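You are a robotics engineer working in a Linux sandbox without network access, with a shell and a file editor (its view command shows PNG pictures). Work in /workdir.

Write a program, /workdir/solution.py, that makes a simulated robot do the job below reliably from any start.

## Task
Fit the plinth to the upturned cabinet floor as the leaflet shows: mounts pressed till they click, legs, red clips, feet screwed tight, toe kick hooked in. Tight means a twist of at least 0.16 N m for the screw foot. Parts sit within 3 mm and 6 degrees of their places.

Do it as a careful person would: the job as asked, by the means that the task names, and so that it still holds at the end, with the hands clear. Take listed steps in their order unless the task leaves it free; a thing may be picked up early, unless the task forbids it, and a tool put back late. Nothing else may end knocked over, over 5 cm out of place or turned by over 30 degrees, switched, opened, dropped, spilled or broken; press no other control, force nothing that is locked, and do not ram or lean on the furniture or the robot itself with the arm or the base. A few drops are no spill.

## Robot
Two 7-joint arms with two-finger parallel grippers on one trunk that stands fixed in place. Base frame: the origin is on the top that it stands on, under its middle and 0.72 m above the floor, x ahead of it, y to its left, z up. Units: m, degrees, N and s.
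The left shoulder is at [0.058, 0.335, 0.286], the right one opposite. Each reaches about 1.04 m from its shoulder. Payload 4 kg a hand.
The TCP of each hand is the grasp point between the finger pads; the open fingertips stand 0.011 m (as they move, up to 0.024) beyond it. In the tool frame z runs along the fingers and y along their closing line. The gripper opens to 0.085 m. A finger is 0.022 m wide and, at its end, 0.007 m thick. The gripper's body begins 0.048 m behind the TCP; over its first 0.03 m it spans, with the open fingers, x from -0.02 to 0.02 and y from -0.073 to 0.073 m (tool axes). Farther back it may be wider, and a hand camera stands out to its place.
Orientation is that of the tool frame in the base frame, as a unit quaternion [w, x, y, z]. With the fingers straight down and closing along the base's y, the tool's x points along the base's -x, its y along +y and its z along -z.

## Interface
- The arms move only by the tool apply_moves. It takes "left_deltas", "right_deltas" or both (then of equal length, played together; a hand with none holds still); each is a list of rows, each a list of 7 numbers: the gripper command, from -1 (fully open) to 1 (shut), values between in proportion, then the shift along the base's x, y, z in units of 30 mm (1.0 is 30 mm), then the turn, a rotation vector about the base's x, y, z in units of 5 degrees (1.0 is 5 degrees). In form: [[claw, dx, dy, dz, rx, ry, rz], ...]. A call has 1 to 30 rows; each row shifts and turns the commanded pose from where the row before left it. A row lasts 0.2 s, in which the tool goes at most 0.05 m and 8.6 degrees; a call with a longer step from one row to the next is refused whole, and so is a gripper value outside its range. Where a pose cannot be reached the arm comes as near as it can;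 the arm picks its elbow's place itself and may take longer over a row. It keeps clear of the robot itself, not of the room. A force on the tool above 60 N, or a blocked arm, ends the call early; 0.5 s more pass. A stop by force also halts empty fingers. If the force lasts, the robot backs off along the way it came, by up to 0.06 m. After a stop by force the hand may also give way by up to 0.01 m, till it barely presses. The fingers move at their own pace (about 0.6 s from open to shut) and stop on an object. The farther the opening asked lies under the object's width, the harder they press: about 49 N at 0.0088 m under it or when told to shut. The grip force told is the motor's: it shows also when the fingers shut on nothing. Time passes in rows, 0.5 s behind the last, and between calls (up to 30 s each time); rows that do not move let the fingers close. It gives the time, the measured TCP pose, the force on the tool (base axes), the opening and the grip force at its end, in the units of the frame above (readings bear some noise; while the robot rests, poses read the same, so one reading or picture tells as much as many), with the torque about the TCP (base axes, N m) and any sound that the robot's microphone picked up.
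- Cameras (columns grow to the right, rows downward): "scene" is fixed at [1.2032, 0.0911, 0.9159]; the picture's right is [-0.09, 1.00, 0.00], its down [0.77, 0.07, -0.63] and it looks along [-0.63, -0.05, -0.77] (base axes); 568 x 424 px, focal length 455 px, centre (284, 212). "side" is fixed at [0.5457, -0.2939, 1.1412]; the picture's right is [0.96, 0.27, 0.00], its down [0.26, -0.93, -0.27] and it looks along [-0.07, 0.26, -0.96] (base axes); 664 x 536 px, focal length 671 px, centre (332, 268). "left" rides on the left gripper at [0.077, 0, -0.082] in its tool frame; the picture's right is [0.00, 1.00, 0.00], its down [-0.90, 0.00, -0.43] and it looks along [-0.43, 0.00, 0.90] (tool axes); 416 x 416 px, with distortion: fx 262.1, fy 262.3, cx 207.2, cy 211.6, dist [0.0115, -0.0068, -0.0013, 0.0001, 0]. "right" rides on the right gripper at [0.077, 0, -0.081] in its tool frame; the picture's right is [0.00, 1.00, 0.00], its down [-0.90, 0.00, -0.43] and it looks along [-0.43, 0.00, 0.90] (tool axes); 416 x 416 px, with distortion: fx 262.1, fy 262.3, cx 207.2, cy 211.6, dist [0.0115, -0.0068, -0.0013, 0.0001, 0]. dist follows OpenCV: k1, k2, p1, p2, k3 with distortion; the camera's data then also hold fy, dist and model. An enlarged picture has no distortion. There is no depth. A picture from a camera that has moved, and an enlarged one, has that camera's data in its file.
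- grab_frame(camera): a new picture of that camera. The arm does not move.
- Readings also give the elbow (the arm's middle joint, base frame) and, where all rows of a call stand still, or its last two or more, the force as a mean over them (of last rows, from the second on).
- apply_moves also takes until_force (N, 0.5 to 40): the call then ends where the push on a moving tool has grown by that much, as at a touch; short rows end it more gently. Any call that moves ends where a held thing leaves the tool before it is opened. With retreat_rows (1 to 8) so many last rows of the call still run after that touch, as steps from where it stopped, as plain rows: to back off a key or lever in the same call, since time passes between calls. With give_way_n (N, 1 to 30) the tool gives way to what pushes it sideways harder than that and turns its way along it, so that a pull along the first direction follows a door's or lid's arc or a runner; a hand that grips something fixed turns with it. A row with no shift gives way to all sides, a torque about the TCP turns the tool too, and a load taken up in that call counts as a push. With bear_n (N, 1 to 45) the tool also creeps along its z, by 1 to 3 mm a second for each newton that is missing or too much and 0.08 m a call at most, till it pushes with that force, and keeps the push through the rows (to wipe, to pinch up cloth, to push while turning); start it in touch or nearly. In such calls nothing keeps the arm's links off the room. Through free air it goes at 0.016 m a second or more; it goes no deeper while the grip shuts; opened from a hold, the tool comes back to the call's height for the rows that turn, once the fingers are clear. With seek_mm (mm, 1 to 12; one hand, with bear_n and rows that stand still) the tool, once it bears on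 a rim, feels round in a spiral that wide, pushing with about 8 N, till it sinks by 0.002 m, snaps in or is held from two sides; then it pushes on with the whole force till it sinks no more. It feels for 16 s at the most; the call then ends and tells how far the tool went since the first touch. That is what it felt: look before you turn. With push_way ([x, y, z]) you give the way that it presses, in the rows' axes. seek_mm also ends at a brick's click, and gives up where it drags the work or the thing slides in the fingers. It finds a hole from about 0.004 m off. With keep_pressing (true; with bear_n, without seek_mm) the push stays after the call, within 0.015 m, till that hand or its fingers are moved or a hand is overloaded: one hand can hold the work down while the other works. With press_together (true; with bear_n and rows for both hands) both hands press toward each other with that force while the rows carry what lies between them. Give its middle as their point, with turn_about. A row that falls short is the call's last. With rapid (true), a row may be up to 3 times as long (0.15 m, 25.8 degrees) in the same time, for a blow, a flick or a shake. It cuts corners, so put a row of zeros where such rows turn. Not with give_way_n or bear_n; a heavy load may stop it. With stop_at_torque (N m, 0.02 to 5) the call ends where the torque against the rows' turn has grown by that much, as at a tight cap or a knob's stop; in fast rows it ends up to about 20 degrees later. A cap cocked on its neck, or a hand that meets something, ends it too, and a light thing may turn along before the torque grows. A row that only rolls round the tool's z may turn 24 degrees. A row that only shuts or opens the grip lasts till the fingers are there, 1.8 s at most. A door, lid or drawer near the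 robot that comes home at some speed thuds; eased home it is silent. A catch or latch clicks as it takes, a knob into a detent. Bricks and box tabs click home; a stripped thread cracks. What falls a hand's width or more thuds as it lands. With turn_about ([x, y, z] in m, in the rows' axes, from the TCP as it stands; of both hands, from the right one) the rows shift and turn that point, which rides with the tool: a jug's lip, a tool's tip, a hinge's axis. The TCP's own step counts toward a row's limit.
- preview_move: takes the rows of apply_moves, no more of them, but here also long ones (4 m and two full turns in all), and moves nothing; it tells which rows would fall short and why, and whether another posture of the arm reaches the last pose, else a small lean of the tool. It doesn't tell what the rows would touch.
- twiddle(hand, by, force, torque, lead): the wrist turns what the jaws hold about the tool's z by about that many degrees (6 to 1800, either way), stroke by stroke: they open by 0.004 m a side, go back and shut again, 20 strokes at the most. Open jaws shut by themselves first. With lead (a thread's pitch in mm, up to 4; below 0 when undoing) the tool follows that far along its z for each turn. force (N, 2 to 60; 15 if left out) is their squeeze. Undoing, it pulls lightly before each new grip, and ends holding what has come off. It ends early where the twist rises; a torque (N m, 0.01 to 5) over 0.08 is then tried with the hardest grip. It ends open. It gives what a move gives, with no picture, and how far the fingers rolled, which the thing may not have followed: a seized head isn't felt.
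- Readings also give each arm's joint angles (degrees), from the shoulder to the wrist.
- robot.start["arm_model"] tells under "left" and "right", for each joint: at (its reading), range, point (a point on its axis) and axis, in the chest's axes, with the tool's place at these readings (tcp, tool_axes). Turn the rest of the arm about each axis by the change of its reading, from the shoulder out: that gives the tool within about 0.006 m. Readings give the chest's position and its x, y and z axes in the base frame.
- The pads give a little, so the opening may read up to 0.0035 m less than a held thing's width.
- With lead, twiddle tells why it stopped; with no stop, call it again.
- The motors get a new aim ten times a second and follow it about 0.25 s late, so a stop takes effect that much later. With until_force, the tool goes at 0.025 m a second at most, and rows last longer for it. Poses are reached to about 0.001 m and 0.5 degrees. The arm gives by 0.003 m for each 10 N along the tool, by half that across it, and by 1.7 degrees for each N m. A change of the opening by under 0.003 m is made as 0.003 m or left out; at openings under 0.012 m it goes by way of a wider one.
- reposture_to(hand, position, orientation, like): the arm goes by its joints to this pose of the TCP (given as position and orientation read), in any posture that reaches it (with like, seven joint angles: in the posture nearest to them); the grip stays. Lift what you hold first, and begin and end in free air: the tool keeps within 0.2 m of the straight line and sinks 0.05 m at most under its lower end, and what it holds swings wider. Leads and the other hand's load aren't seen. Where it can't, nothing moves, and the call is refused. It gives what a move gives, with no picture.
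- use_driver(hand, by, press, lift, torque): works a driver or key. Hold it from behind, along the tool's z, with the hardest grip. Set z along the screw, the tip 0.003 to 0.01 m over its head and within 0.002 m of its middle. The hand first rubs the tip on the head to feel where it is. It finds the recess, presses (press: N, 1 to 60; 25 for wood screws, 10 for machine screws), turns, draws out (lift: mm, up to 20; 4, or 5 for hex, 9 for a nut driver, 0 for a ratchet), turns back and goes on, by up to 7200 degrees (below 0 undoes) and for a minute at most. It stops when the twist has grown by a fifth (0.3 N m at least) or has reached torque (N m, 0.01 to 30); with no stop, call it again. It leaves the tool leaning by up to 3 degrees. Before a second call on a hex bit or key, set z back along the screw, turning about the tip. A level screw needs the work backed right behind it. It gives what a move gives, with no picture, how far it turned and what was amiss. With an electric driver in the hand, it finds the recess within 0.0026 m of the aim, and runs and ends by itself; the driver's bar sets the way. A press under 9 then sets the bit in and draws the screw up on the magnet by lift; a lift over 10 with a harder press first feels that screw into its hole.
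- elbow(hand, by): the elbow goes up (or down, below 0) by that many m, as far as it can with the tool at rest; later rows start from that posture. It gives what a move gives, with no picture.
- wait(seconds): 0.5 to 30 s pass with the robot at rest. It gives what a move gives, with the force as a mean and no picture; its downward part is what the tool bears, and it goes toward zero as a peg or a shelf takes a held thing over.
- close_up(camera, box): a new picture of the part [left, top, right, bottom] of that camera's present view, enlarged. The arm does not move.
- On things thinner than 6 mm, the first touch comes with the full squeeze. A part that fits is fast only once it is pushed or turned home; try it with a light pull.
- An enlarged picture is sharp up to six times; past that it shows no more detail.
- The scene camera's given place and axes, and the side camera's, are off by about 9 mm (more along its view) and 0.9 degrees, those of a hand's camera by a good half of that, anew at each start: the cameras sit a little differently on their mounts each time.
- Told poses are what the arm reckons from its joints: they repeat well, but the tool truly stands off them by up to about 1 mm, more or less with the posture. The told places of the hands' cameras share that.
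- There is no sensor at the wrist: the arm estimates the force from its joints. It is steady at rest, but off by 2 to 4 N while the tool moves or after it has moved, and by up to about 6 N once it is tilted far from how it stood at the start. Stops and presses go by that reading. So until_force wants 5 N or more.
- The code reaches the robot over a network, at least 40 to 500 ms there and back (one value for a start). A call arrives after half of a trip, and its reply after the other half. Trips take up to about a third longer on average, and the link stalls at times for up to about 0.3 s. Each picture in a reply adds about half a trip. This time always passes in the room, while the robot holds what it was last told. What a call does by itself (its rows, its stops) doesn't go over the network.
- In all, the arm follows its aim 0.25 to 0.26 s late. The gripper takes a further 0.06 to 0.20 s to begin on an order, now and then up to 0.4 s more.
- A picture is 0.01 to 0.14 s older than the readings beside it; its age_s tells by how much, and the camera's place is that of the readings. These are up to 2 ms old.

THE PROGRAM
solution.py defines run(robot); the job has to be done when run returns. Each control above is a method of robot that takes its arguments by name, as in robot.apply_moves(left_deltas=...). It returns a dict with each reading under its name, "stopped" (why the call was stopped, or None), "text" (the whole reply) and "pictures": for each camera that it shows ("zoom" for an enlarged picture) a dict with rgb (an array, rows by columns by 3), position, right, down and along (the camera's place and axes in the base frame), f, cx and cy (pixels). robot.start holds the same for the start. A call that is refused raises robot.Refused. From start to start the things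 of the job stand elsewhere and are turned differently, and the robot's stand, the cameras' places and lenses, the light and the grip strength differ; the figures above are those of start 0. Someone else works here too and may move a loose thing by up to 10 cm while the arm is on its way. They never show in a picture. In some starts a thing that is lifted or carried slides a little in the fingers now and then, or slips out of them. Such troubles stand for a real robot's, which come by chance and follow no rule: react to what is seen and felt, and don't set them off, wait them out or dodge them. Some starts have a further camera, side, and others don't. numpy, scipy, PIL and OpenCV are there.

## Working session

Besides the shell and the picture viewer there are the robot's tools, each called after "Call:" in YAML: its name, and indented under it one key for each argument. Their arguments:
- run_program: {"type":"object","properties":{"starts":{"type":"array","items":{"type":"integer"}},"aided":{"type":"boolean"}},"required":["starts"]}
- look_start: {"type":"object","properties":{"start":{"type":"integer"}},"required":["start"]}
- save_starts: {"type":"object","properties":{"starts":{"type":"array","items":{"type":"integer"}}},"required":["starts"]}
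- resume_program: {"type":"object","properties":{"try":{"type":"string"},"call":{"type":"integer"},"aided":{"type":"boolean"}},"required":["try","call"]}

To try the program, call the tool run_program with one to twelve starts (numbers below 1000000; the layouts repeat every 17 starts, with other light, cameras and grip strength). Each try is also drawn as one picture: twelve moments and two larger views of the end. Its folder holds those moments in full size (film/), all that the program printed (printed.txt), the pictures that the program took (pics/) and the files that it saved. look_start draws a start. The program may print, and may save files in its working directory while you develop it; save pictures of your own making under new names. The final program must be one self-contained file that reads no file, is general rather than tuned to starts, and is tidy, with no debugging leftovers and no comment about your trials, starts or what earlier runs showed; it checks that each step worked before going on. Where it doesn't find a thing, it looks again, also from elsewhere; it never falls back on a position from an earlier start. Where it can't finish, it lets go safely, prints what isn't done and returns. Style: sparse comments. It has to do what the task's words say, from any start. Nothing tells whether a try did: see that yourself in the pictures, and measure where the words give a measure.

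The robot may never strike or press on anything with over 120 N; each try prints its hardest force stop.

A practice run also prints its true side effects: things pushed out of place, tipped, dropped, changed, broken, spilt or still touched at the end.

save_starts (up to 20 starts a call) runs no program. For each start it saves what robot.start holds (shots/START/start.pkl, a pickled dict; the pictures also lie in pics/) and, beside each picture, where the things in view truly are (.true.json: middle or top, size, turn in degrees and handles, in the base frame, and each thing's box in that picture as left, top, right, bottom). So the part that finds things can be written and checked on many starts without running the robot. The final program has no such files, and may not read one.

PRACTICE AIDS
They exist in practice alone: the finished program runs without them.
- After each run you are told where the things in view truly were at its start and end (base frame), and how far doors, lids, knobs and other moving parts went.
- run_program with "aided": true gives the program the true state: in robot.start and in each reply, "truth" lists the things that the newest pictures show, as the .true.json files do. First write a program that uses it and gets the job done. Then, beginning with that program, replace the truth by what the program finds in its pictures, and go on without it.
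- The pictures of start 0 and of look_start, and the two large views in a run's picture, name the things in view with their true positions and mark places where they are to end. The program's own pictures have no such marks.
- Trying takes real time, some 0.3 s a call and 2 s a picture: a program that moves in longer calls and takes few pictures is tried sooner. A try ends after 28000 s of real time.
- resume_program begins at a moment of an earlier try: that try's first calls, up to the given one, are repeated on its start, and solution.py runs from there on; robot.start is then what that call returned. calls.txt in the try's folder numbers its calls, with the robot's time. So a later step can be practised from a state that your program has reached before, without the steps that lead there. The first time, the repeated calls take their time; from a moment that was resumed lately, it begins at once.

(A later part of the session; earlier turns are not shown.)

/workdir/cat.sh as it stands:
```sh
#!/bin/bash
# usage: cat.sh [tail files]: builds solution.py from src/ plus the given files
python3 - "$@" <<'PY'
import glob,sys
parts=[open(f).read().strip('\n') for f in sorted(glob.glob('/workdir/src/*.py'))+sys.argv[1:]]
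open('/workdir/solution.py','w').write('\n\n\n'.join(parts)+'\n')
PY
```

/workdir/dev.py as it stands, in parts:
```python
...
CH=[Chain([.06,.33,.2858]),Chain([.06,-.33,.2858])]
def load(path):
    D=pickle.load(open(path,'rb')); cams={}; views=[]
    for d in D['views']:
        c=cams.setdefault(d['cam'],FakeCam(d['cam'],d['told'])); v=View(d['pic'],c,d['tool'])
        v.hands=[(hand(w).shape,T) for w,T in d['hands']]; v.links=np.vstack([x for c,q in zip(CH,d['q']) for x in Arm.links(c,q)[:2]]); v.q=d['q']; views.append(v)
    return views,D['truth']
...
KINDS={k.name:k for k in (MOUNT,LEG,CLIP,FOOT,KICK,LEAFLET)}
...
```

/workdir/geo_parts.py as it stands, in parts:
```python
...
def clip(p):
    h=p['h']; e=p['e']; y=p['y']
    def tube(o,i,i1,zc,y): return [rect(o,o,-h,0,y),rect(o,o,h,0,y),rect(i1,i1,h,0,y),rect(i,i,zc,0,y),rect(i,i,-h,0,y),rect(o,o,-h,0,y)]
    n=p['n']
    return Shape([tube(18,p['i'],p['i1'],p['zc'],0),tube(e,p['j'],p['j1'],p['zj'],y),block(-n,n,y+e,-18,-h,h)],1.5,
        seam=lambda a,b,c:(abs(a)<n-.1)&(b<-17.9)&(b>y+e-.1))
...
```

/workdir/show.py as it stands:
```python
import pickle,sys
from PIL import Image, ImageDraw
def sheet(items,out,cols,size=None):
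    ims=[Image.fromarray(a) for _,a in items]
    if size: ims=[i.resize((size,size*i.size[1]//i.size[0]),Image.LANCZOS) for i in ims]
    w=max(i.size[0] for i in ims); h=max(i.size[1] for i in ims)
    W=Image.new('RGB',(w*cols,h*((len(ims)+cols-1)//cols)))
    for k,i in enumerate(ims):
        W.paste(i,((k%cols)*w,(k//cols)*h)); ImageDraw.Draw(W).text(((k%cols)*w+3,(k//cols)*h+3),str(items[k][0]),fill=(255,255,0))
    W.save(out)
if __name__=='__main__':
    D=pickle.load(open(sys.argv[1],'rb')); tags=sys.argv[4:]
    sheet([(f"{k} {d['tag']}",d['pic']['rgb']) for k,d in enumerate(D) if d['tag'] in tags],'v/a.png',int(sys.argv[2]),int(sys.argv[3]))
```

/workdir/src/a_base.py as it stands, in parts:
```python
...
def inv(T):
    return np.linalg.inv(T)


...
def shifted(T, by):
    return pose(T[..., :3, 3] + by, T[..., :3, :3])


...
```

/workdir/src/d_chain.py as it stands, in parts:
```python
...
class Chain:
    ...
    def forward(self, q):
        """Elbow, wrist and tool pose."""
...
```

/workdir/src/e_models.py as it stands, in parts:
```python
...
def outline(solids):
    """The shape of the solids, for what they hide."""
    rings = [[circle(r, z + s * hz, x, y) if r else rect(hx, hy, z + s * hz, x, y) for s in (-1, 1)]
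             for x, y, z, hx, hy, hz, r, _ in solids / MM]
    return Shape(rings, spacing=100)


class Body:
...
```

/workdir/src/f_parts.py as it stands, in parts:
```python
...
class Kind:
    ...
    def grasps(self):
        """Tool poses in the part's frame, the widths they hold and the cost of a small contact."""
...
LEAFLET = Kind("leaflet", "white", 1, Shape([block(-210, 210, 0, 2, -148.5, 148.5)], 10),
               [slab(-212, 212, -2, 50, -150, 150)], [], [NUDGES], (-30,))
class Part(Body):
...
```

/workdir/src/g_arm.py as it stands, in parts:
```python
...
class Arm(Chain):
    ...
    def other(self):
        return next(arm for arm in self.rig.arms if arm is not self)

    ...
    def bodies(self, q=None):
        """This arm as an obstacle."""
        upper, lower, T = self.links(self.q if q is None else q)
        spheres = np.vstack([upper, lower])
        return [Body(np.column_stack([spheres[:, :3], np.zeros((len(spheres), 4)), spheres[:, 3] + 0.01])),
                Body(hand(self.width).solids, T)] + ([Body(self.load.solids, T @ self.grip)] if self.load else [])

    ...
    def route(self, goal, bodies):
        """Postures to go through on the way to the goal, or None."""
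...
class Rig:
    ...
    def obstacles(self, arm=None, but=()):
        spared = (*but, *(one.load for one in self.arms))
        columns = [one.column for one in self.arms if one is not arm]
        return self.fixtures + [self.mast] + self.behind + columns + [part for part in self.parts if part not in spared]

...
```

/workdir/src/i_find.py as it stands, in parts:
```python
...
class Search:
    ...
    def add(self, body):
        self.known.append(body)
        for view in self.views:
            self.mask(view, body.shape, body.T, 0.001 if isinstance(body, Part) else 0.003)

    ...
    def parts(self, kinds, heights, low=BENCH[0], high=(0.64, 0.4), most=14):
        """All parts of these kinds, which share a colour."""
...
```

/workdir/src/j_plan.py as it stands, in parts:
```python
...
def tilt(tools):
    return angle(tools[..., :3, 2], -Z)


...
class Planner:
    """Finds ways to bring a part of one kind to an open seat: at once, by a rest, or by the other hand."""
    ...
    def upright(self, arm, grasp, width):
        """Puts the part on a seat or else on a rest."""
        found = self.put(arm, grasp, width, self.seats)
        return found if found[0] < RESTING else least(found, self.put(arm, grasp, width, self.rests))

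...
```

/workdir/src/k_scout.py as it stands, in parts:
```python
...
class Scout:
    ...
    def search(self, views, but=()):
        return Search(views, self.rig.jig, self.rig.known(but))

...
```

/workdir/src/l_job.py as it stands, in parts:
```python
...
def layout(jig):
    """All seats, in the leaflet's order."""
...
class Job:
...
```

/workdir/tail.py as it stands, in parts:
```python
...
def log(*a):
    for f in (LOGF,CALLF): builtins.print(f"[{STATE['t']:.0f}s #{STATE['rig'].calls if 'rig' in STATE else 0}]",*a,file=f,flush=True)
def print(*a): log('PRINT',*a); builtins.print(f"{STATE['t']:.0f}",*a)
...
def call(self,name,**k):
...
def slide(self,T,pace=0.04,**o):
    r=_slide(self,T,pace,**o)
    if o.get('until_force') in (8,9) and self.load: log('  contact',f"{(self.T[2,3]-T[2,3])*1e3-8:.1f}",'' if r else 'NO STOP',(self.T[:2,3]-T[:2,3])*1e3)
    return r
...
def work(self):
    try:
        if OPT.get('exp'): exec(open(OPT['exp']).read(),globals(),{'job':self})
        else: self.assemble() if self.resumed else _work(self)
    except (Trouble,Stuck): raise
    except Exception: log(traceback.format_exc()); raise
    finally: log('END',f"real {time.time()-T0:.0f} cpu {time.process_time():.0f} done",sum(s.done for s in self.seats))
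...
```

```bash
cd /workdir && cat >> dev.py <<'EOF'
import os
if os.path.exists('/workdir/data/grasps.pkl'):
    for _n,_g in pickle.load(open('/workdir/data/grasps.pkl','rb')).items(): KINDS[_n].__dict__['grasps']=_g
def restore(path,qs,widths=None):
    C=pickle.load(open(path,'rb'))
    class Fake:
        start=C['start']
        class Refused(Exception): pass
    job=Job(Fake()); rig=job.rig; rig.jig=C['jig']; rig.calls=C['calls']
    for c in rig.fixed+[a.camera for a in rig.arms]:
        if c.name in C['cams']: c.mount,c.board=C['cams'][c.name]
    rig.fixtures=[Body(s,T,(LEAFLET.shape if len(s)==1 else outline(s)) if sh else None) for s,T,sh in C['fixtures']]
    for n,T,seated in C['parts']: rig.parts.append(Part(KINDS[n],T)); rig.parts[-1].seated=seated
    job.seats=layout(rig.jig)
    for s,(i,done) in zip(job.seats,C['seats']): s.part,s.done=None if i is None else rig.parts[i],done
    for k,(a,(claw,i,grip,held)) in enumerate(zip(rig.arms,C['arms'])):
        a.claw,a.load,a.grip,a.held=claw,None if i is None else rig.parts[i],grip,held
        a.q=np.array(qs[k] if qs else C['q'][k],float); a.T=a.aim=a.forward(a.q)[2]; a.width=held if a.load else .06
    return job
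EOF
grep -E "reposture_to (left|right)" runs/017_start40/mycalls.txt | awk '/#5[2-6]/' | cut -c1-150; grep -E "reposture_to right" runs/017_start34/mycalls.txt | awk '/#[34][0-9][0-9]\]/' | cut -c1-150 | tail -3; cat > t17.py <<'EOF'
from dev import *
def show(job,arm):
    w=[s for s in job.seats if not s.done]; seats=[s for s in w if s.kind is w[0].kind]
    for k in range(3):
        P=Planner(job.rig,arm.load.kind,seats); c,(seat,goal,q)=P.upright(arm,inv(arm.grip),arm.held)
        way=arm.route(q,job.rig.obstacles(arm)+arm.other.bodies()); print(c,arm.q,[x.round() for x in way],arm.forward(way[0])[2][:3,3]); job.rig.failures.append((arm,goal@inv(arm.grip)))
park=[50,10,0,90,0,80,0]
job=restore('runs/017_start40/c0548.pkl',[park,[-1,38,1,126,98,69,67]]); show(job,job.rig.arms[1])
job=restore('runs/017_start34/c0427.pkl',[[-11,20,2,106,162,-26,29],[-50,10,0,90,0,80,0]]); show(job,job.rig.arms[0])
EOF
python3 t17.py
```

```text
[1354s #528]    reposture_to left {} p [ 18.3  41.4 232.5] F [-2.  -1.4 -2.2] w 24.4 q [ -1.  36.  -1. 125. -99.  68.  21.]  
[1355s #529]    reposture_to left {} p [ 18.3  41.1 191.9] F [ 0.  -0.3 -0.1] w 24.4 q [  -2.   43.   -0.  125. -102.   70.   28.]  
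[1363s #533]    reposture_to right {} p [-81.5 -28.3 220. ] F [-2.5 -1.1  7.7] w 54.0 q [ -9.  38.   1. 129.  92.  71.  64.]  
[1379s #542]    reposture_to left {} p [327.1 494.4 416.8] F [-0.8  0.4 -0.8] w 36.0 q [35. 12.  3. 73. -1. 95.  3.]  
[1383s #546]    reposture_to right {} p [-40.5  -5.  224.9] F [-2.3 -1.2  5.6] w 42.4 q [ -1.  38.   1. 126.  98.  69.  67.]  
[1394s #555]    reposture_to right {} p [ 47.1  42.2 247.6] F [-1.6  0.2  2.6] w 42.4 q [ 42.  43. -37.  70.  57.  88.  17.]  
[1397s #556]    reposture_to right {} p [ 90.1  64.8 198.3] F [-0.5 -0.5  0.5] w 42.4 q [ 62.  53. -51.  55.  39.  84. -22.]  
[1421s #569]    reposture_to right {} p [-146.2 -295.8  337.4] F [-2.   0.4  2. ] w 54.0 q [ 10.  38. -34.  52.  28. 100. 108.]  
[820s #458]    reposture_to right {} p [ -1.  -50.  139.1] F [-0.6 -0.8  1.2] w 36.8 q [31. 41.  0. 78. -0. 60. 16.]  
[844s #468]    reposture_to right {} p [-114.8  -69.4  190.7] F [ 0.7 -0.6 -0.2] w 36.0 q [  24.   25.    2.   96.   -1.   58. -109.]  
[873s #480]    reposture_to right {} p [-479.7 -311.2  415.6] F [-0.2 -0.1 -1.9] w 46.8 q [-36.  12.  -2.  73.   1.  95. -33.]  
0.6759541166714537 [ -1.  38.   1. 126.  98.  69.  67.] [array([ 42.,  48.,   0.,  47.,   1.,  85., -34.]), array([ 42.,  48.,   0.,  52.,   1.,  78., -34.])] [0.5278 0.0928 0.2384]
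0.88287212275126 [ -1.  38.   1. 126.  98.  69.  67.] [array([ 23.,  53.,   0.,  44.,  32.,  98., -11.]), array([ 41.,  51.,   0.,  47.,   1.,  81., -65.])] [0.5192 0.0474 0.2467]
1.083932495592583 [ -1.  38.   1. 126.  98.  69.  67.] [array([ 40.,  54.,  -0.,  40.,   1.,  86., -95.])] [0.5522 0.0995 0.1984]
3.13170350089421 [-11.  20.   2. 106. 162. -26.  29.] [array([-83.,  36.,  26., 110.,  78.,  45.,  16.]), array([-62.,  52.,   0.,  54.,  28.,  84.,  68.])] [ 0.5096 -0.0135  0.2402]
5.13170350089421 [-11.  20.   2. 106. 162. -26.  29.] [array([-83.,  36.,  26., 110.,  78.,  45.,  16.]), array([-62.,  52.,   0.,  54.,  28.,  84.,  68.])] [ 0.5096 -0.0135  0.2402]
7.13170350089421 [-11.  20.   2. 106. 162. -26.  29.] [array([-83.,  36.,  26., 110.,  78.,  45.,  16.]), array([-62.,  52.,   0.,  54.,  28.,  84.,  68.])] [ 0.5096 -0.0135  0.2402]
```

```bash
cd /workdir && cat > t18.py <<'EOF'
from dev import *
import re
def stats(ch,a,b):
    q=np.linspace(a,b,21); e,w,T=ch.forward(q); p=T[:,:3,3]
    d=p[-1]-p[0]; t=np.clip((p-p[0])@d/(d@d+1e-9),0,1)
    return (round(np.linalg.norm(p-p[0]-t[:,None]*d,axis=1).max(),3), round(min(p[0,2],p[-1,2])-p[:,2].min(),3), round(min(w[0,2],w[-1,2])-w[:,2].min(),3),round(w[:,2].min(),3), tilt(T)[[0,-1]].round().tolist(), tilt(T).max().round(), tilt(T).min().round())
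L,R=CH
for ch,a,b in [(R,[-1,38,1,126,98,69,67],[42,48,0,47,1,85,-34]),(R,[-1,38,1,126,98,69,67],[23,53,0,44,32,98,-11]),(R,[-1,38,1,126,98,69,67],[40,54,0,40,1,86,-95]),(R,[-1,38,1,126,98,69,67],[42,43,-37,70,57,88,17]),(L,[-11,20,2,106,162,-26,29],[-83,36,26,110,78,45,16])]:
    print(stats(ch,np.array(a,float),np.array(b,float)))
rows=[]
for f in glob.glob('runs/017*/mycalls.txt'):
    last={}
    for l in open(f):
        m=re.search(r'(reposture_to|apply_moves|twiddle) (left|right).* w ([\d.]+) q \[([^\]]*)\]',l)
        if m:
            q=np.array(m[4].split(),float)
            if m[1]=='reposture_to' and m[2] in last: rows.append((*stats(CH[m[2]=='right'],last[m[2]],q)[:4],*abs(q-last[m[2]])))
            last[m[2]]=q
rows=np.array(rows); print(len(rows)); print(np.sort(rows,0)[[-1,-2,-5,-20,0,5]])
EOF
python3 t18.py
```

```text
(np.float64(0.099), np.float64(0.036), np.float64(0.0), np.float64(0.315), [73.0, 1.0], np.float64(73.0), np.float64(1.0))
(np.float64(0.042), np.float64(0.0), np.float64(0.0), np.float64(0.315), [73.0, 35.0], np.float64(75.0), np.float64(35.0))
(np.float64(0.092), np.float64(0.034), np.float64(0.0), np.float64(0.315), [73.0, 1.0], np.float64(73.0), np.float64(1.0))
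(np.float64(0.011), np.float64(0.0), np.float64(0.0), np.float64(0.315), [73.0, 34.0], np.float64(73.0), np.float64(34.0))
(np.float64(0.098), np.float64(0.0), np.float64(0.0), np.float64(0.38), [30.0, 63.0], np.float64(63.0), np.float64(30.0))
998
[[  0.156   0.037   0.018   0.7   111.     60.     83.     78.     92.     77.    192.   ]
 [  0.155   0.028   0.014   0.698  99.     53.     76.     74.     88.     71.    187.   ]
 [  0.153   0.025   0.009   0.692  94.     52.     75.     65.     80.     57.    163.   ]
 [  0.135   0.01    0.      0.68   80.     45.     54.     57.     66.     48.    118.   ]
 [  0.      0.      0.      0.226   0.      0.      0.      0.      0.      0.      0.   ]
 [  0.001   0.      0.      0.252   0.      0.      0.      0.      0.      0.      1.   ]]
```

```bash
cd /workdir && cat > x1.py <<'EOF'
rig=job.rig; L,R=rig.arms
for arm in rig.arms: arm.slide(shifted(arm.T,max(0,.38-arm.T[2,3])*Z))
for arm in rig.arms: arm.park()
def to(arm,q,tag=''):
    q=np.array(q,float); T=arm.forward(q)[2]; x,y,z,w=Rotation.from_matrix(T[:3,:3]).as_quat().tolist(); a=arm.q.round()
    try:
        r=rig.call('reposture_to',hand=arm.side,position=T[:3,3].tolist(),orientation=[w,x,y,z],like=(q*arm.signs).tolist()); log('OK ',tag,a,q,arm.q.round()); return True
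    except Trouble as e: log('NO ',tag,a,q); return False
def tests(arm,A,goals,to=to):
    for g in goals:
        if to(arm,g): to(arm,A,'back')
        else:
            for s in (.75,.5,.25):
                if to(arm,np.add(A,s*np.subtract(g,A)),f'part {s}'):
                    if to(arm,g,'rest'): to(arm,A,'back') or (to(arm,np.add(A,s*np.subtract(g,A))),to(arm,A))
                    else: to(arm,A,'back')
                    break
pr=R.q.copy(); A=[-1,38,1,126,98,69,67]; to(R,[-9,38,1,129,92,71,64]); to(R,A)
tests(R,A,[[23,53,0,44,32,98,-11],[42,48,0,47,1,85,-34]])
to(R,pr); A=[-11,20,2,106,162,-26,29]; to(L,[10,12,2,80,80,30,15]); to(L,A)
tests(L,A,[[-83,36,26,110,78,45,16]])
EOF
echo "{'exp':'/workdir/x1.py'}" > opt.txt; sed -i "s/exec(open(OPT\['exp'\]).read(),globals(),{'job':self})/exec(open(OPT['exp']).read(),{**globals(),'job':self})/" tail.py; ./cat.sh tail.py
```

```text
(no output)
```

Call:
run_program:
  starts: [40]

```text
start 40: the program ran to its end; ended at 79 s after 20 calls; force stops 0; side effects: none; picture: runs/018_start40/film.png
truly, at the start (base frame, m): square plinth leg middle [0.569, 0.216, 0.056], turned 45.0 degrees; square plinth leg middle [0.713, 0.162, 0.056], turned 33.0 degrees; square plinth leg middle [0.669, 0.129, 0.056], turned 97.0 degrees; square plinth leg middle [0.636, 0.395, 0.056], turned -132.0 degrees; toe kick clip middle [0.558, 0.311, 0.022], turned -54.0 degrees; toe kick clip middle [0.843, 0.234, 0.022], turned -31.0 degrees; toe kick middle [0.383, 0.105, 0.063], turned 45.0 degrees; leg mount middle [0.257, -0.376, 0.032], turned 94.0 degrees; leg mount middle [0.378, -0.244, 0.034], turned 45.0 degrees; leg mount middle [0.206, -0.206, 0.03], turned -136.0 degrees; leg mount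 middle [0.318, -0.184, 0.034], turned 45.0 degrees; screw foot middle [0.066, -0.069, 0.014], turned -57.0 degrees; screw foot middle [0.245, -0.081, 0.028], turned -61.0 degrees; screw foot middle [0.69, 0.229, 0.028], turned 108.0 degrees; screw foot middle [0.468, 0.305, 0.014], turned 120.0 degrees; plinth leaflet middle [0.222, 0.245, 0.133], turned 47.0 degrees
truly, at the end (base frame, m): square plinth leg middle [0.569, 0.216, 0.056], turned 45.0 degrees; square plinth leg middle [0.713, 0.162, 0.056], turned 33.0 degrees; square plinth leg middle [0.669, 0.129, 0.056], turned 97.0 degrees; square plinth leg middle [0.636, 0.395, 0.056], turned -132.0 degrees; toe kick clip middle [0.558, 0.311, 0.022], turned -54.0 degrees; toe kick clip middle [0.843, 0.234, 0.022], turned -31.0 degrees; toe kick middle [0.383, 0.105, 0.063], turned 45.0 degrees; leg mount middle [0.257, -0.376, 0.032], turned 94.0 degrees; leg mount middle [0.378, -0.244, 0.034], turned 45.0 degrees; leg mount middle [0.206, -0.206, 0.03], turned -136.0 degrees; leg mount middle [0.318, -0.184, 0.034], turned 45.0 degrees; screw foot middle [0.066, -0.069, 0.014], turned -57.0 degrees; screw foot middle [0.245, -0.081, 0.028], turned -61.0 degrees; screw foot middle [0.69, 0.229, 0.028], turned 108.0 degrees; screw foot middle [0.468, 0.305, 0.014], turned 120.0 degrees
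```

```bash
cd /workdir && cat runs/018_start40/log.txt | grep -v REFUSED | cut -c1-200
```

```text
[21s #7] OK   [-35.  12.  -3.  73.   0.  95.  57.] [ -9.  38.   1. 129.  92.  71.  64.] [ -9.  38.   1. 129.  92.  71.  64.]
[22s #8] OK   [ -9.  38.   1. 129.  92.  71.  64.] [ -1.  38.   1. 126.  98.  69.  67.] [ -1.  38.   1. 126.  98.  69.  67.]
[27s #9] OK   [ -1.  38.   1. 126.  98.  69.  67.] [ 23.  53.   0.  44.  32.  98. -11.] [ 22.  53.   1.  44.  31.  98. -11.]
[32s #10] OK  back [ 22.  53.   1.  44.  31.  98. -11.] [ -1.  38.   1. 126.  98.  69.  67.] [ -1.  38.   1. 126.  98.  69.  67.]
[37s #11] OK   [ -1.  38.   1. 126.  98.  69.  67.] [ 42.  48.   0.  47.   1.  85. -34.] [ 42.  48.   1.  47.   0.  85. -34.]
[43s #12] OK  back [ 42.  48.   1.  47.   0.  85. -34.] [ -1.  38.   1. 126.  98.  69.  67.] [ -0.  38.   0. 126.  98.  70.  67.]
[49s #13] OK   [ -0.  38.   0. 126.  98.  70.  67.] [-34.9  11.9  -2.8  73.    0.5  95.1  57.3] [-32.  12.  -6.  73.   1.  95.  57.]
[54s #14] OK   [38. 12. -1. 73.  0. 95. 62.] [10. 12.  2. 80. 80. 30. 15.] [10. 12.  2. 80. 80. 30. 15.]
[58s #15] OK   [10. 12.  2. 80. 80. 30. 15.] [-11.  20.   2. 106. 162. -26.  29.] [-14.  20.   6. 106. 159. -27.  32.]
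[63s #16] OK   [-14.  20.   6. 106. 159. -27.  32.] [-83.  36.  26. 110.  78.  45.  16.] [-81.  36.  23. 110.  79.  46.  16.]
[68s #17] OK  back [-81.  36.  23. 110.  79.  46.  16.] [-11.  20.   2. 106. 162. -26.  29.] [-13.  20.   4. 106. 160. -26.  31.]
[68s #17] END real 46 cpu 1 done 0
```

```bash
cd /workdir; wc -l src/*; cat cat.sh; cat opt.txt
```

```text
   77 src/a_base.py
   86 src/b_shape.py
  149 src/c_view.py
   73 src/d_chain.py
  123 src/e_models.py
   99 src/f_parts.py
  377 src/g_arm.py
   98 src/h_floor.py
  235 src/i_find.py
  218 src/j_plan.py
  128 src/k_scout.py
  364 src/l_job.py
 2027 total
#!/bin/bash
# usage: cat.sh [tail files]: builds solution.py from src/ plus the given files
python3 - "$@" <<'PY'
import glob,sys
parts=[open(f).read().strip('\n') for f in sorted(glob.glob('/workdir/src/*.py'))+sys.argv[1:]]
open('/workdir/solution.py','w').write('\n\n\n'.join(parts)+'\n')
PY
{'exp':'/workdir/x1.py'}
```

```bash
cd /workdir; cat src/a_base.py src/b_shape.py src/c_view.py
```

```text
"""Fits the plinth to the cabinet floor: mounts, legs, clips, feet and toe kick."""
import contextlib
import functools
import heapq
import itertools

import cv2
import numpy as np
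from scipy.optimize import least_squares
from scipy.spatial.transform import Rotation

MM = 0.001
X, Y, Z = np.eye(3)


class Trouble(Exception):
    """A step did not work; the caller may try it another way."""


class Stuck(Exception):
    """The job cannot be finished."""


# ---------------------------------------------------------------- geometry

def unit(v):
    return v / np.maximum(np.linalg.norm(v, axis=-1, keepdims=True), 1e-12)


def turn(axis, degrees):
    return Rotation.from_rotvec(np.multiply.outer(degrees, axis), degrees=True).as_matrix()


def rotvec(R):
    return Rotation.from_matrix(R).as_rotvec(degrees=True)


def angle(a, b):
    return np.degrees(np.arccos(np.clip(np.sum(unit(a) * unit(b), -1), -1, 1)))


def align(a, b):
    """The least turn that takes direction a to direction b."""
    axis = np.cross(a, b)
    if np.linalg.norm(axis) < 1e-9:
        axis = np.cross(a, X if abs(a[0]) < 0.9 else Y)
    return turn(unit(axis), angle(a, b))


def pose(p=(0, 0, 0), R=np.eye(3)):
    p, R = np.asarray(p, float), np.asarray(R, float)
    T = np.zeros(np.broadcast_shapes(p.shape[:-1], R.shape[:-2]) + (4, 4))
    T[..., :3, :3], T[..., :3, 3], T[..., 3, 3] = R, p, 1
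    return T


def inv(T):
    return np.linalg.inv(T)


def place(T, points):
    return np.asarray(points) @ np.swapaxes(T[..., :3, :3], -1, -2) + (
        T[..., None, :3, 3] if T.ndim > 2 else T[:3, 3])


def shifted(T, by):
    return pose(T[..., :3, 3] + by, T[..., :3, :3])


def heading(v):
    return np.degrees(np.arctan2(v[..., 1], v[..., 0]))


def wrap(degrees):
    return (degrees + 180) % 360 - 180


# ---------------------------------------------------------------- shapes (mm)

def rect(hx, hy, z, x=0.0, y=0.0):
    return [(x + a * hx, y + b * hy, z) for a, b in ((1, 1), (-1, 1), (-1, -1), (1, -1))]


def circle(r, z, x=0.0, y=0.0, n=12):
    return [(x + r * np.cos(a), y + r * np.sin(a), z) for a in np.arange(n) * 2 * np.pi / n]


def block(x0, x1, y0, y1, z0, z1):
    return [rect((x1 - x0) / 2, (y1 - y0) / 2, z, (x0 + x1) / 2, (y0 + y1) / 2) for z in (z0, z1)]


class Shape:
    """Solids lofted through rings, as faces and as points along their edges."""

    def __init__(self, lofts, spacing=2.5, seam=None):
        quads, edges = [], []
        for rings in lofts:
            rings = np.array(rings, float) * MM
            n = rings.shape[1]
            if not np.allclose(rings[0], rings[-1]):
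                ends = np.repeat(rings[[0, -1]].mean(1, keepdims=True), n, 1)
                rings = np.concatenate([ends[:1], rings, ends[1:]])
            a, b = rings[:-1], rings[1:]
            q = np.stack([a, np.roll(a, -1, 1), np.roll(b, -1, 1), b], 2)
            normal = self.facing(q)
            quads += list(q.reshape(-1, 4, 3))
            for k, j in itertools.product(range(len(q)), range(n)):
                edges.append((q[k, j, 0], q[k, j, 1], normal[k - 1, j], normal[k, j], False))
                edges.append((q[k, j, 0], q[k, j, 3], normal[k, j - 1], normal[k, j], n > 4))
        self.quads, self.spacing = np.array(quads), spacing * MM
        self.normals = self.facing(self.quads)
        self.corners = np.unique(self.quads.reshape(-1, 3).round(6), axis=0)
        self.radius = np.linalg.norm(self.corners, axis=1).max()
        rows = []
        for a, b, n1, n2, smooth in edges:
            length = np.linalg.norm(b - a)
            if length > 0.9 * MM and angle(n1, n2) > 2:
                count = max(1, round(length / MM / spacing))
                rows += [(*(a + (b - a) * (i + 0.5) / count), *((b - a) / length), *n1, *n2, smooth)
                         for i in range(count)]
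        rows = np.array(rows)
        if seam:
            rows = rows[~seam(*(rows[:, :3] / MM).T)]
        self.points, self.along, self.n1, self.n2 = np.split(rows[:, :12], 4, 1)
        self.smooth = rows[:, 12] > 0

    def skin(self):
        """Points spread over the faces, each with its share of the face as a vector."""
        points, areas = [], []
        for a, b, c, d in self.quads:
            spans = max(np.linalg.norm(b - a), np.linalg.norm(c - d)), np.linalg.norm(d - a)
            s, t = (v.reshape(-1, 1) for v in np.meshgrid(*[
                (np.arange(n) + 0.5) / n for n in np.ceil(np.array(spans) / self.spacing + 1e-6)]))
            points.append((1 - t) * (a + s * (b - a)) + t * (d + s * (c - d)))
            areas.append(np.cross((1 - t) * (b - a) + t * (c - d), (1 - s) * (d - a) + s * (c - b)) / len(s))
        return np.concatenate(points), np.concatenate(areas)

    @staticmethod
    def facing(q):
        return unit(np.cross(q[..., 2, :] - q[..., 0, :], q[..., 3, :] - q[..., 1, :]))

    def covers(self, eye, points, behind=0.3 * MM):
        """Which points this shape hides from the eye (all in its own frame)."""
        q = self.quads - eye
        reach = np.einsum("fi,fi->f", q[:, 0], self.normals)
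        front = reach < 0
        q, rays = q[front], (points - eye).T
        inside = (np.cross(q, np.roll(q, -1, 1)) @ rays <= 1e-13).all(1)
        return (inside & (self.normals[front] @ rays < reach[front, None] - behind)).any(0)

    def visible(self, eye):
        """Indices of the edge points seen from the eye, and the way out for those on the outline."""
        rays = eye - self.points
        f1, f2 = (np.einsum("ni,ni->n", rays, n) > 0 for n in (self.n1, self.n2))
        seen = np.flatnonzero((f1 != f2) | (f1 & f2 & ~self.smooth))
        seen = seen[~self.covers(eye, self.points[seen])]
        out = unit(np.cross(self.along[seen], rays[seen]))
        out *= np.sign(np.einsum("ni,ni->n", out, self.n1[seen] + self.n2[seen]))[:, None]
        outline = (f1 != f2)[seen] & ~self.covers(eye, self.points[seen] + 0.8 * MM * out, -1.0)
        return seen, out * outline[:, None]


# ---------------------------------------------------------------- pictures

def hidden_from(eye, points, blockers):
    hidden = np.zeros(len(points), bool)
    rays = unit(points - eye)
    for shape, T in blockers:
        way = T[:3, 3] - eye
        if len(rays) and (rays @ way).max() ** 2 > way @ way - shape.radius ** 2:
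            hidden |= shape.covers(-way @ T[:3, :3], (points - T[:3, 3]) @ T[:3, :3], -0.002)
    return hidden


def colour_maps(rgb, board):
    """For each colour, how surely (0 to 255) each pixel has it, going by how the jig's board looks."""
    r, g, b = np.moveaxis(np.log(rgb + np.float32(4)) - board, -1, 0)
    light, warm, purple = (r + g + b) / 3, r - b, r - 2 * g + b

    def ramp(value, width):
        return np.clip(0.5 + value / width, 0, 1)

    plain = (ramp(0.18 - abs(purple - 0.16) + 0.4 * np.maximum(-0.9 - light, 0), 0.1)
             * ramp(np.interp(light, (-1.8, -1.05, 0.3), (0.3, -0.14, -0.39)) - warm, 0.1))
    dark = np.interp(warm, (-0.56, -0.45, -0.3, 0), (-0.35, -0.8, -1, -1.2)) - light
    maps = {"black": plain * ramp(dark + 0.08, 0.2), "grey": plain * ramp(0.12 - dark, 0.2),
            "white": plain * ramp(light + 0.2, 0.2), "red": ramp(purple - 0.35, 0.15) * ramp(warm, 0.2),
            "green": ramp(-0.03 - purple, 0.08) * ramp(-0.2 - warm, 0.1),
            "orange": ramp(warm - 0.45, 0.1) * ramp(0.42 - purple, 0.1)}
    return {name: (255 * share).astype(np.uint8) for name, share in maps.items()}


class View:
    """One picture with the camera's pose (x right, y down, z along)."""

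    def __init__(self, picture, camera, tool):
        self.rgb = cv2.GaussianBlur(picture["rgb"], (0, 0), 0.7)
        self.f = float(picture["f"])
        self.centre = np.array([picture["cx"], picture["cy"]]) - 0.5
        self.size = np.array(self.rgb.shape[1::-1])
        self.camera, self.tool = camera, tool
        self.T = tool @ camera.mount
        self.hands, self.links = [], np.zeros((0, 4))

    @property
    def eye(self):
        return self.T[:3, 3]

    def project(self, points):
        q = (points - self.eye) @ self.T[:3, :3]
        return self.f * q[..., :2] / np.maximum(q[..., 2:], 1e-3) + self.centre

    def depth(self, points):
        return (points - self.eye) @ self.T[:3, 2]

    def rays(self, pixels):
        q = (np.asarray(pixels) - self.centre) / self.f
        return np.concatenate([q, np.ones_like(q[..., :1])], -1) @ self.T[:3, :3].T

    def on_plane(self, pixels, z):
        rays = self.rays(pixels)
        return self.eye + rays * (z - self.eye[2]) / np.minimum(rays[..., 2:], -1e-3)

    def sample(self, pixels, image=None):
        grid = pixels.reshape(len(pixels), -1, 2).astype(np.float32)
        image = self.rgb if image is None else image
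        found = cv2.remap(image, grid, None, cv2.INTER_LINEAR, borderMode=cv2.BORDER_REPLICATE)
        return found.reshape(pixels.shape[:-1] + image.shape[2:]).astype(np.float32)

    def frames(self, points):
        uv = self.project(points)
        return ((uv > 3) & (uv < self.size - 4)).all(-1) & (self.depth(points) > 0.02)

    def shows(self, points, blockers=()):
        return self.frames(points) & ~hidden_from(self.eye, points, [*self.hands, *blockers])

    def paint(self, image, shape, T, value):
        """Fills the shape's outline."""
        quads = place(T, shape.quads.reshape(-1, 3)).reshape(-1, 4, 3)
        for quad in quads[self.depth(quads).min(1) > 0.004]:
            corners = np.clip(self.project(quad), -3e4, 3e4)
            cv2.fillConvexPoly(image, (corners * 16).astype(np.int32), value, shift=4)

    def colours(self):
        strips = [colour_maps(rgb, self.camera.board) for rgb in np.array_split(self.rgb, 8)]
        return {name: np.vstack([strip[name] for strip in strips]) for name in strips[0]}

    def edges(self, points, along, reach):
        """Looks across each edge for the likeliest step in colour: how far aside, and how surely."""
        uv = self.project(points)
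        tangent = unit(self.project(points + 1e-4 * along) - uv)
        normal = tangent[:, ::-1] * (1, -1)
        span = max(reach * self.f / np.median(self.depth(points)), 1.5)
        step = max(1.0, span / 12)
        offsets = np.arange(-np.ceil(span / step) - 2, np.ceil(span / step) + 3) * step
        grid = (uv[:, None, None] + offsets[:, None, None] * normal[:, None, None]
                + np.array([-3, -1.5, 0, 1.5, 3])[:, None] * tangent[:, None, None])
        strip = self.sample(grid).mean(2)
        jump = np.linalg.norm(strip[:, 2:] - strip[:, :-2], axis=2)
        level = np.linalg.norm(strip[:, 2:] + strip[:, :-2], axis=2) / 2
        contrast = (jump / (level + 25))[:, 1:-1]
        left, mid, right = jump[:, :-2], jump[:, 1:-1], jump[:, 2:]
        where = offsets[2:-2] + step * np.clip(0.5 * (left - right) / np.minimum(
            left - 2 * mid + right, -1e-6), -0.5, 0.5)
        merit = (np.tanh(contrast / 0.15) * np.exp(-0.7 * (where / span) ** 2)
                 * ((mid >= left) & (mid > right)))
        best = np.arange(len(uv)), merit.argmax(1)
        hit = uv + where[best][:, None] * normal
        planes = unit(np.cross(self.rays(hit), self.rays(hit + tangent)))
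        misfit = np.einsum("ni,ni->n", planes, points - self.eye)
        return planes, misfit, np.tanh(contrast[best] / 0.1) ** 2 * (merit[best] > 0)


def in_sight(shape, T, view, blockers=()):
    """The visible edge points, their directions, and the way out for those on the outline."""
    seen, out = shape.visible(place(inv(T), view.eye))
    points = place(T, shape.points[seen])
    ok = view.shows(points, blockers)
    return points[ok], shape.along[seen[ok]] @ T[:3, :3].T, out[ok] @ T[:3, :3].T


def sharp_edges(view, points, along, out, reach):
    planes, misfit, weight = view.edges(points, along, reach)
    return planes, misfit, weight * np.where(out.any(1), 1, 0.5) / (1 + (2.5 * misfit / reach) ** 2)


def fit(shape, T, views, blockers=(), reaches=(2.5, 1.5, 1.5, 1, 0.7), stiffness=None, finder=sharp_edges):
    """Pulls the shape's edges onto those of the pictures; stiffness (6 x 6) holds it near T."""
    moved = np.zeros(6)
    for reach in np.array(reaches) * MM:
        H = np.diag([1e-2] * 3 + [1e-5] * 3)
        g = np.zeros(6)
        for view in views:
            points, along, out = in_sight(shape, T, view, blockers)
            if len(points) > 3:
                planes, misfit, weight = finder(view, points, along, out, reach)
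                J = np.hstack([planes, np.cross(points - T[:3, 3], planes)])
                H, g = H + J.T @ (J * weight[:, None]), g + J.T @ (weight * misfit)
        if stiffness is not None:
            H, g = H + stiffness, g + stiffness @ moved
        step = -np.linalg.solve(H, g)
        moved += step
        T = pose(T[:3, 3] + step[:3], Rotation.from_rotvec(step[3:]).as_matrix() @ T[:3, :3])
    return T


def firm(shifts, turns, R=np.eye(3)):
    """The stiffness for a pose that is known to so many mm and degrees along and about R's axes."""
    axes = np.kron(np.eye(2), R)
    return axes @ np.diag((1.5 * MM / np.r_[np.multiply(shifts, MM), np.radians(turns)]) ** 2) @ axes.T
```

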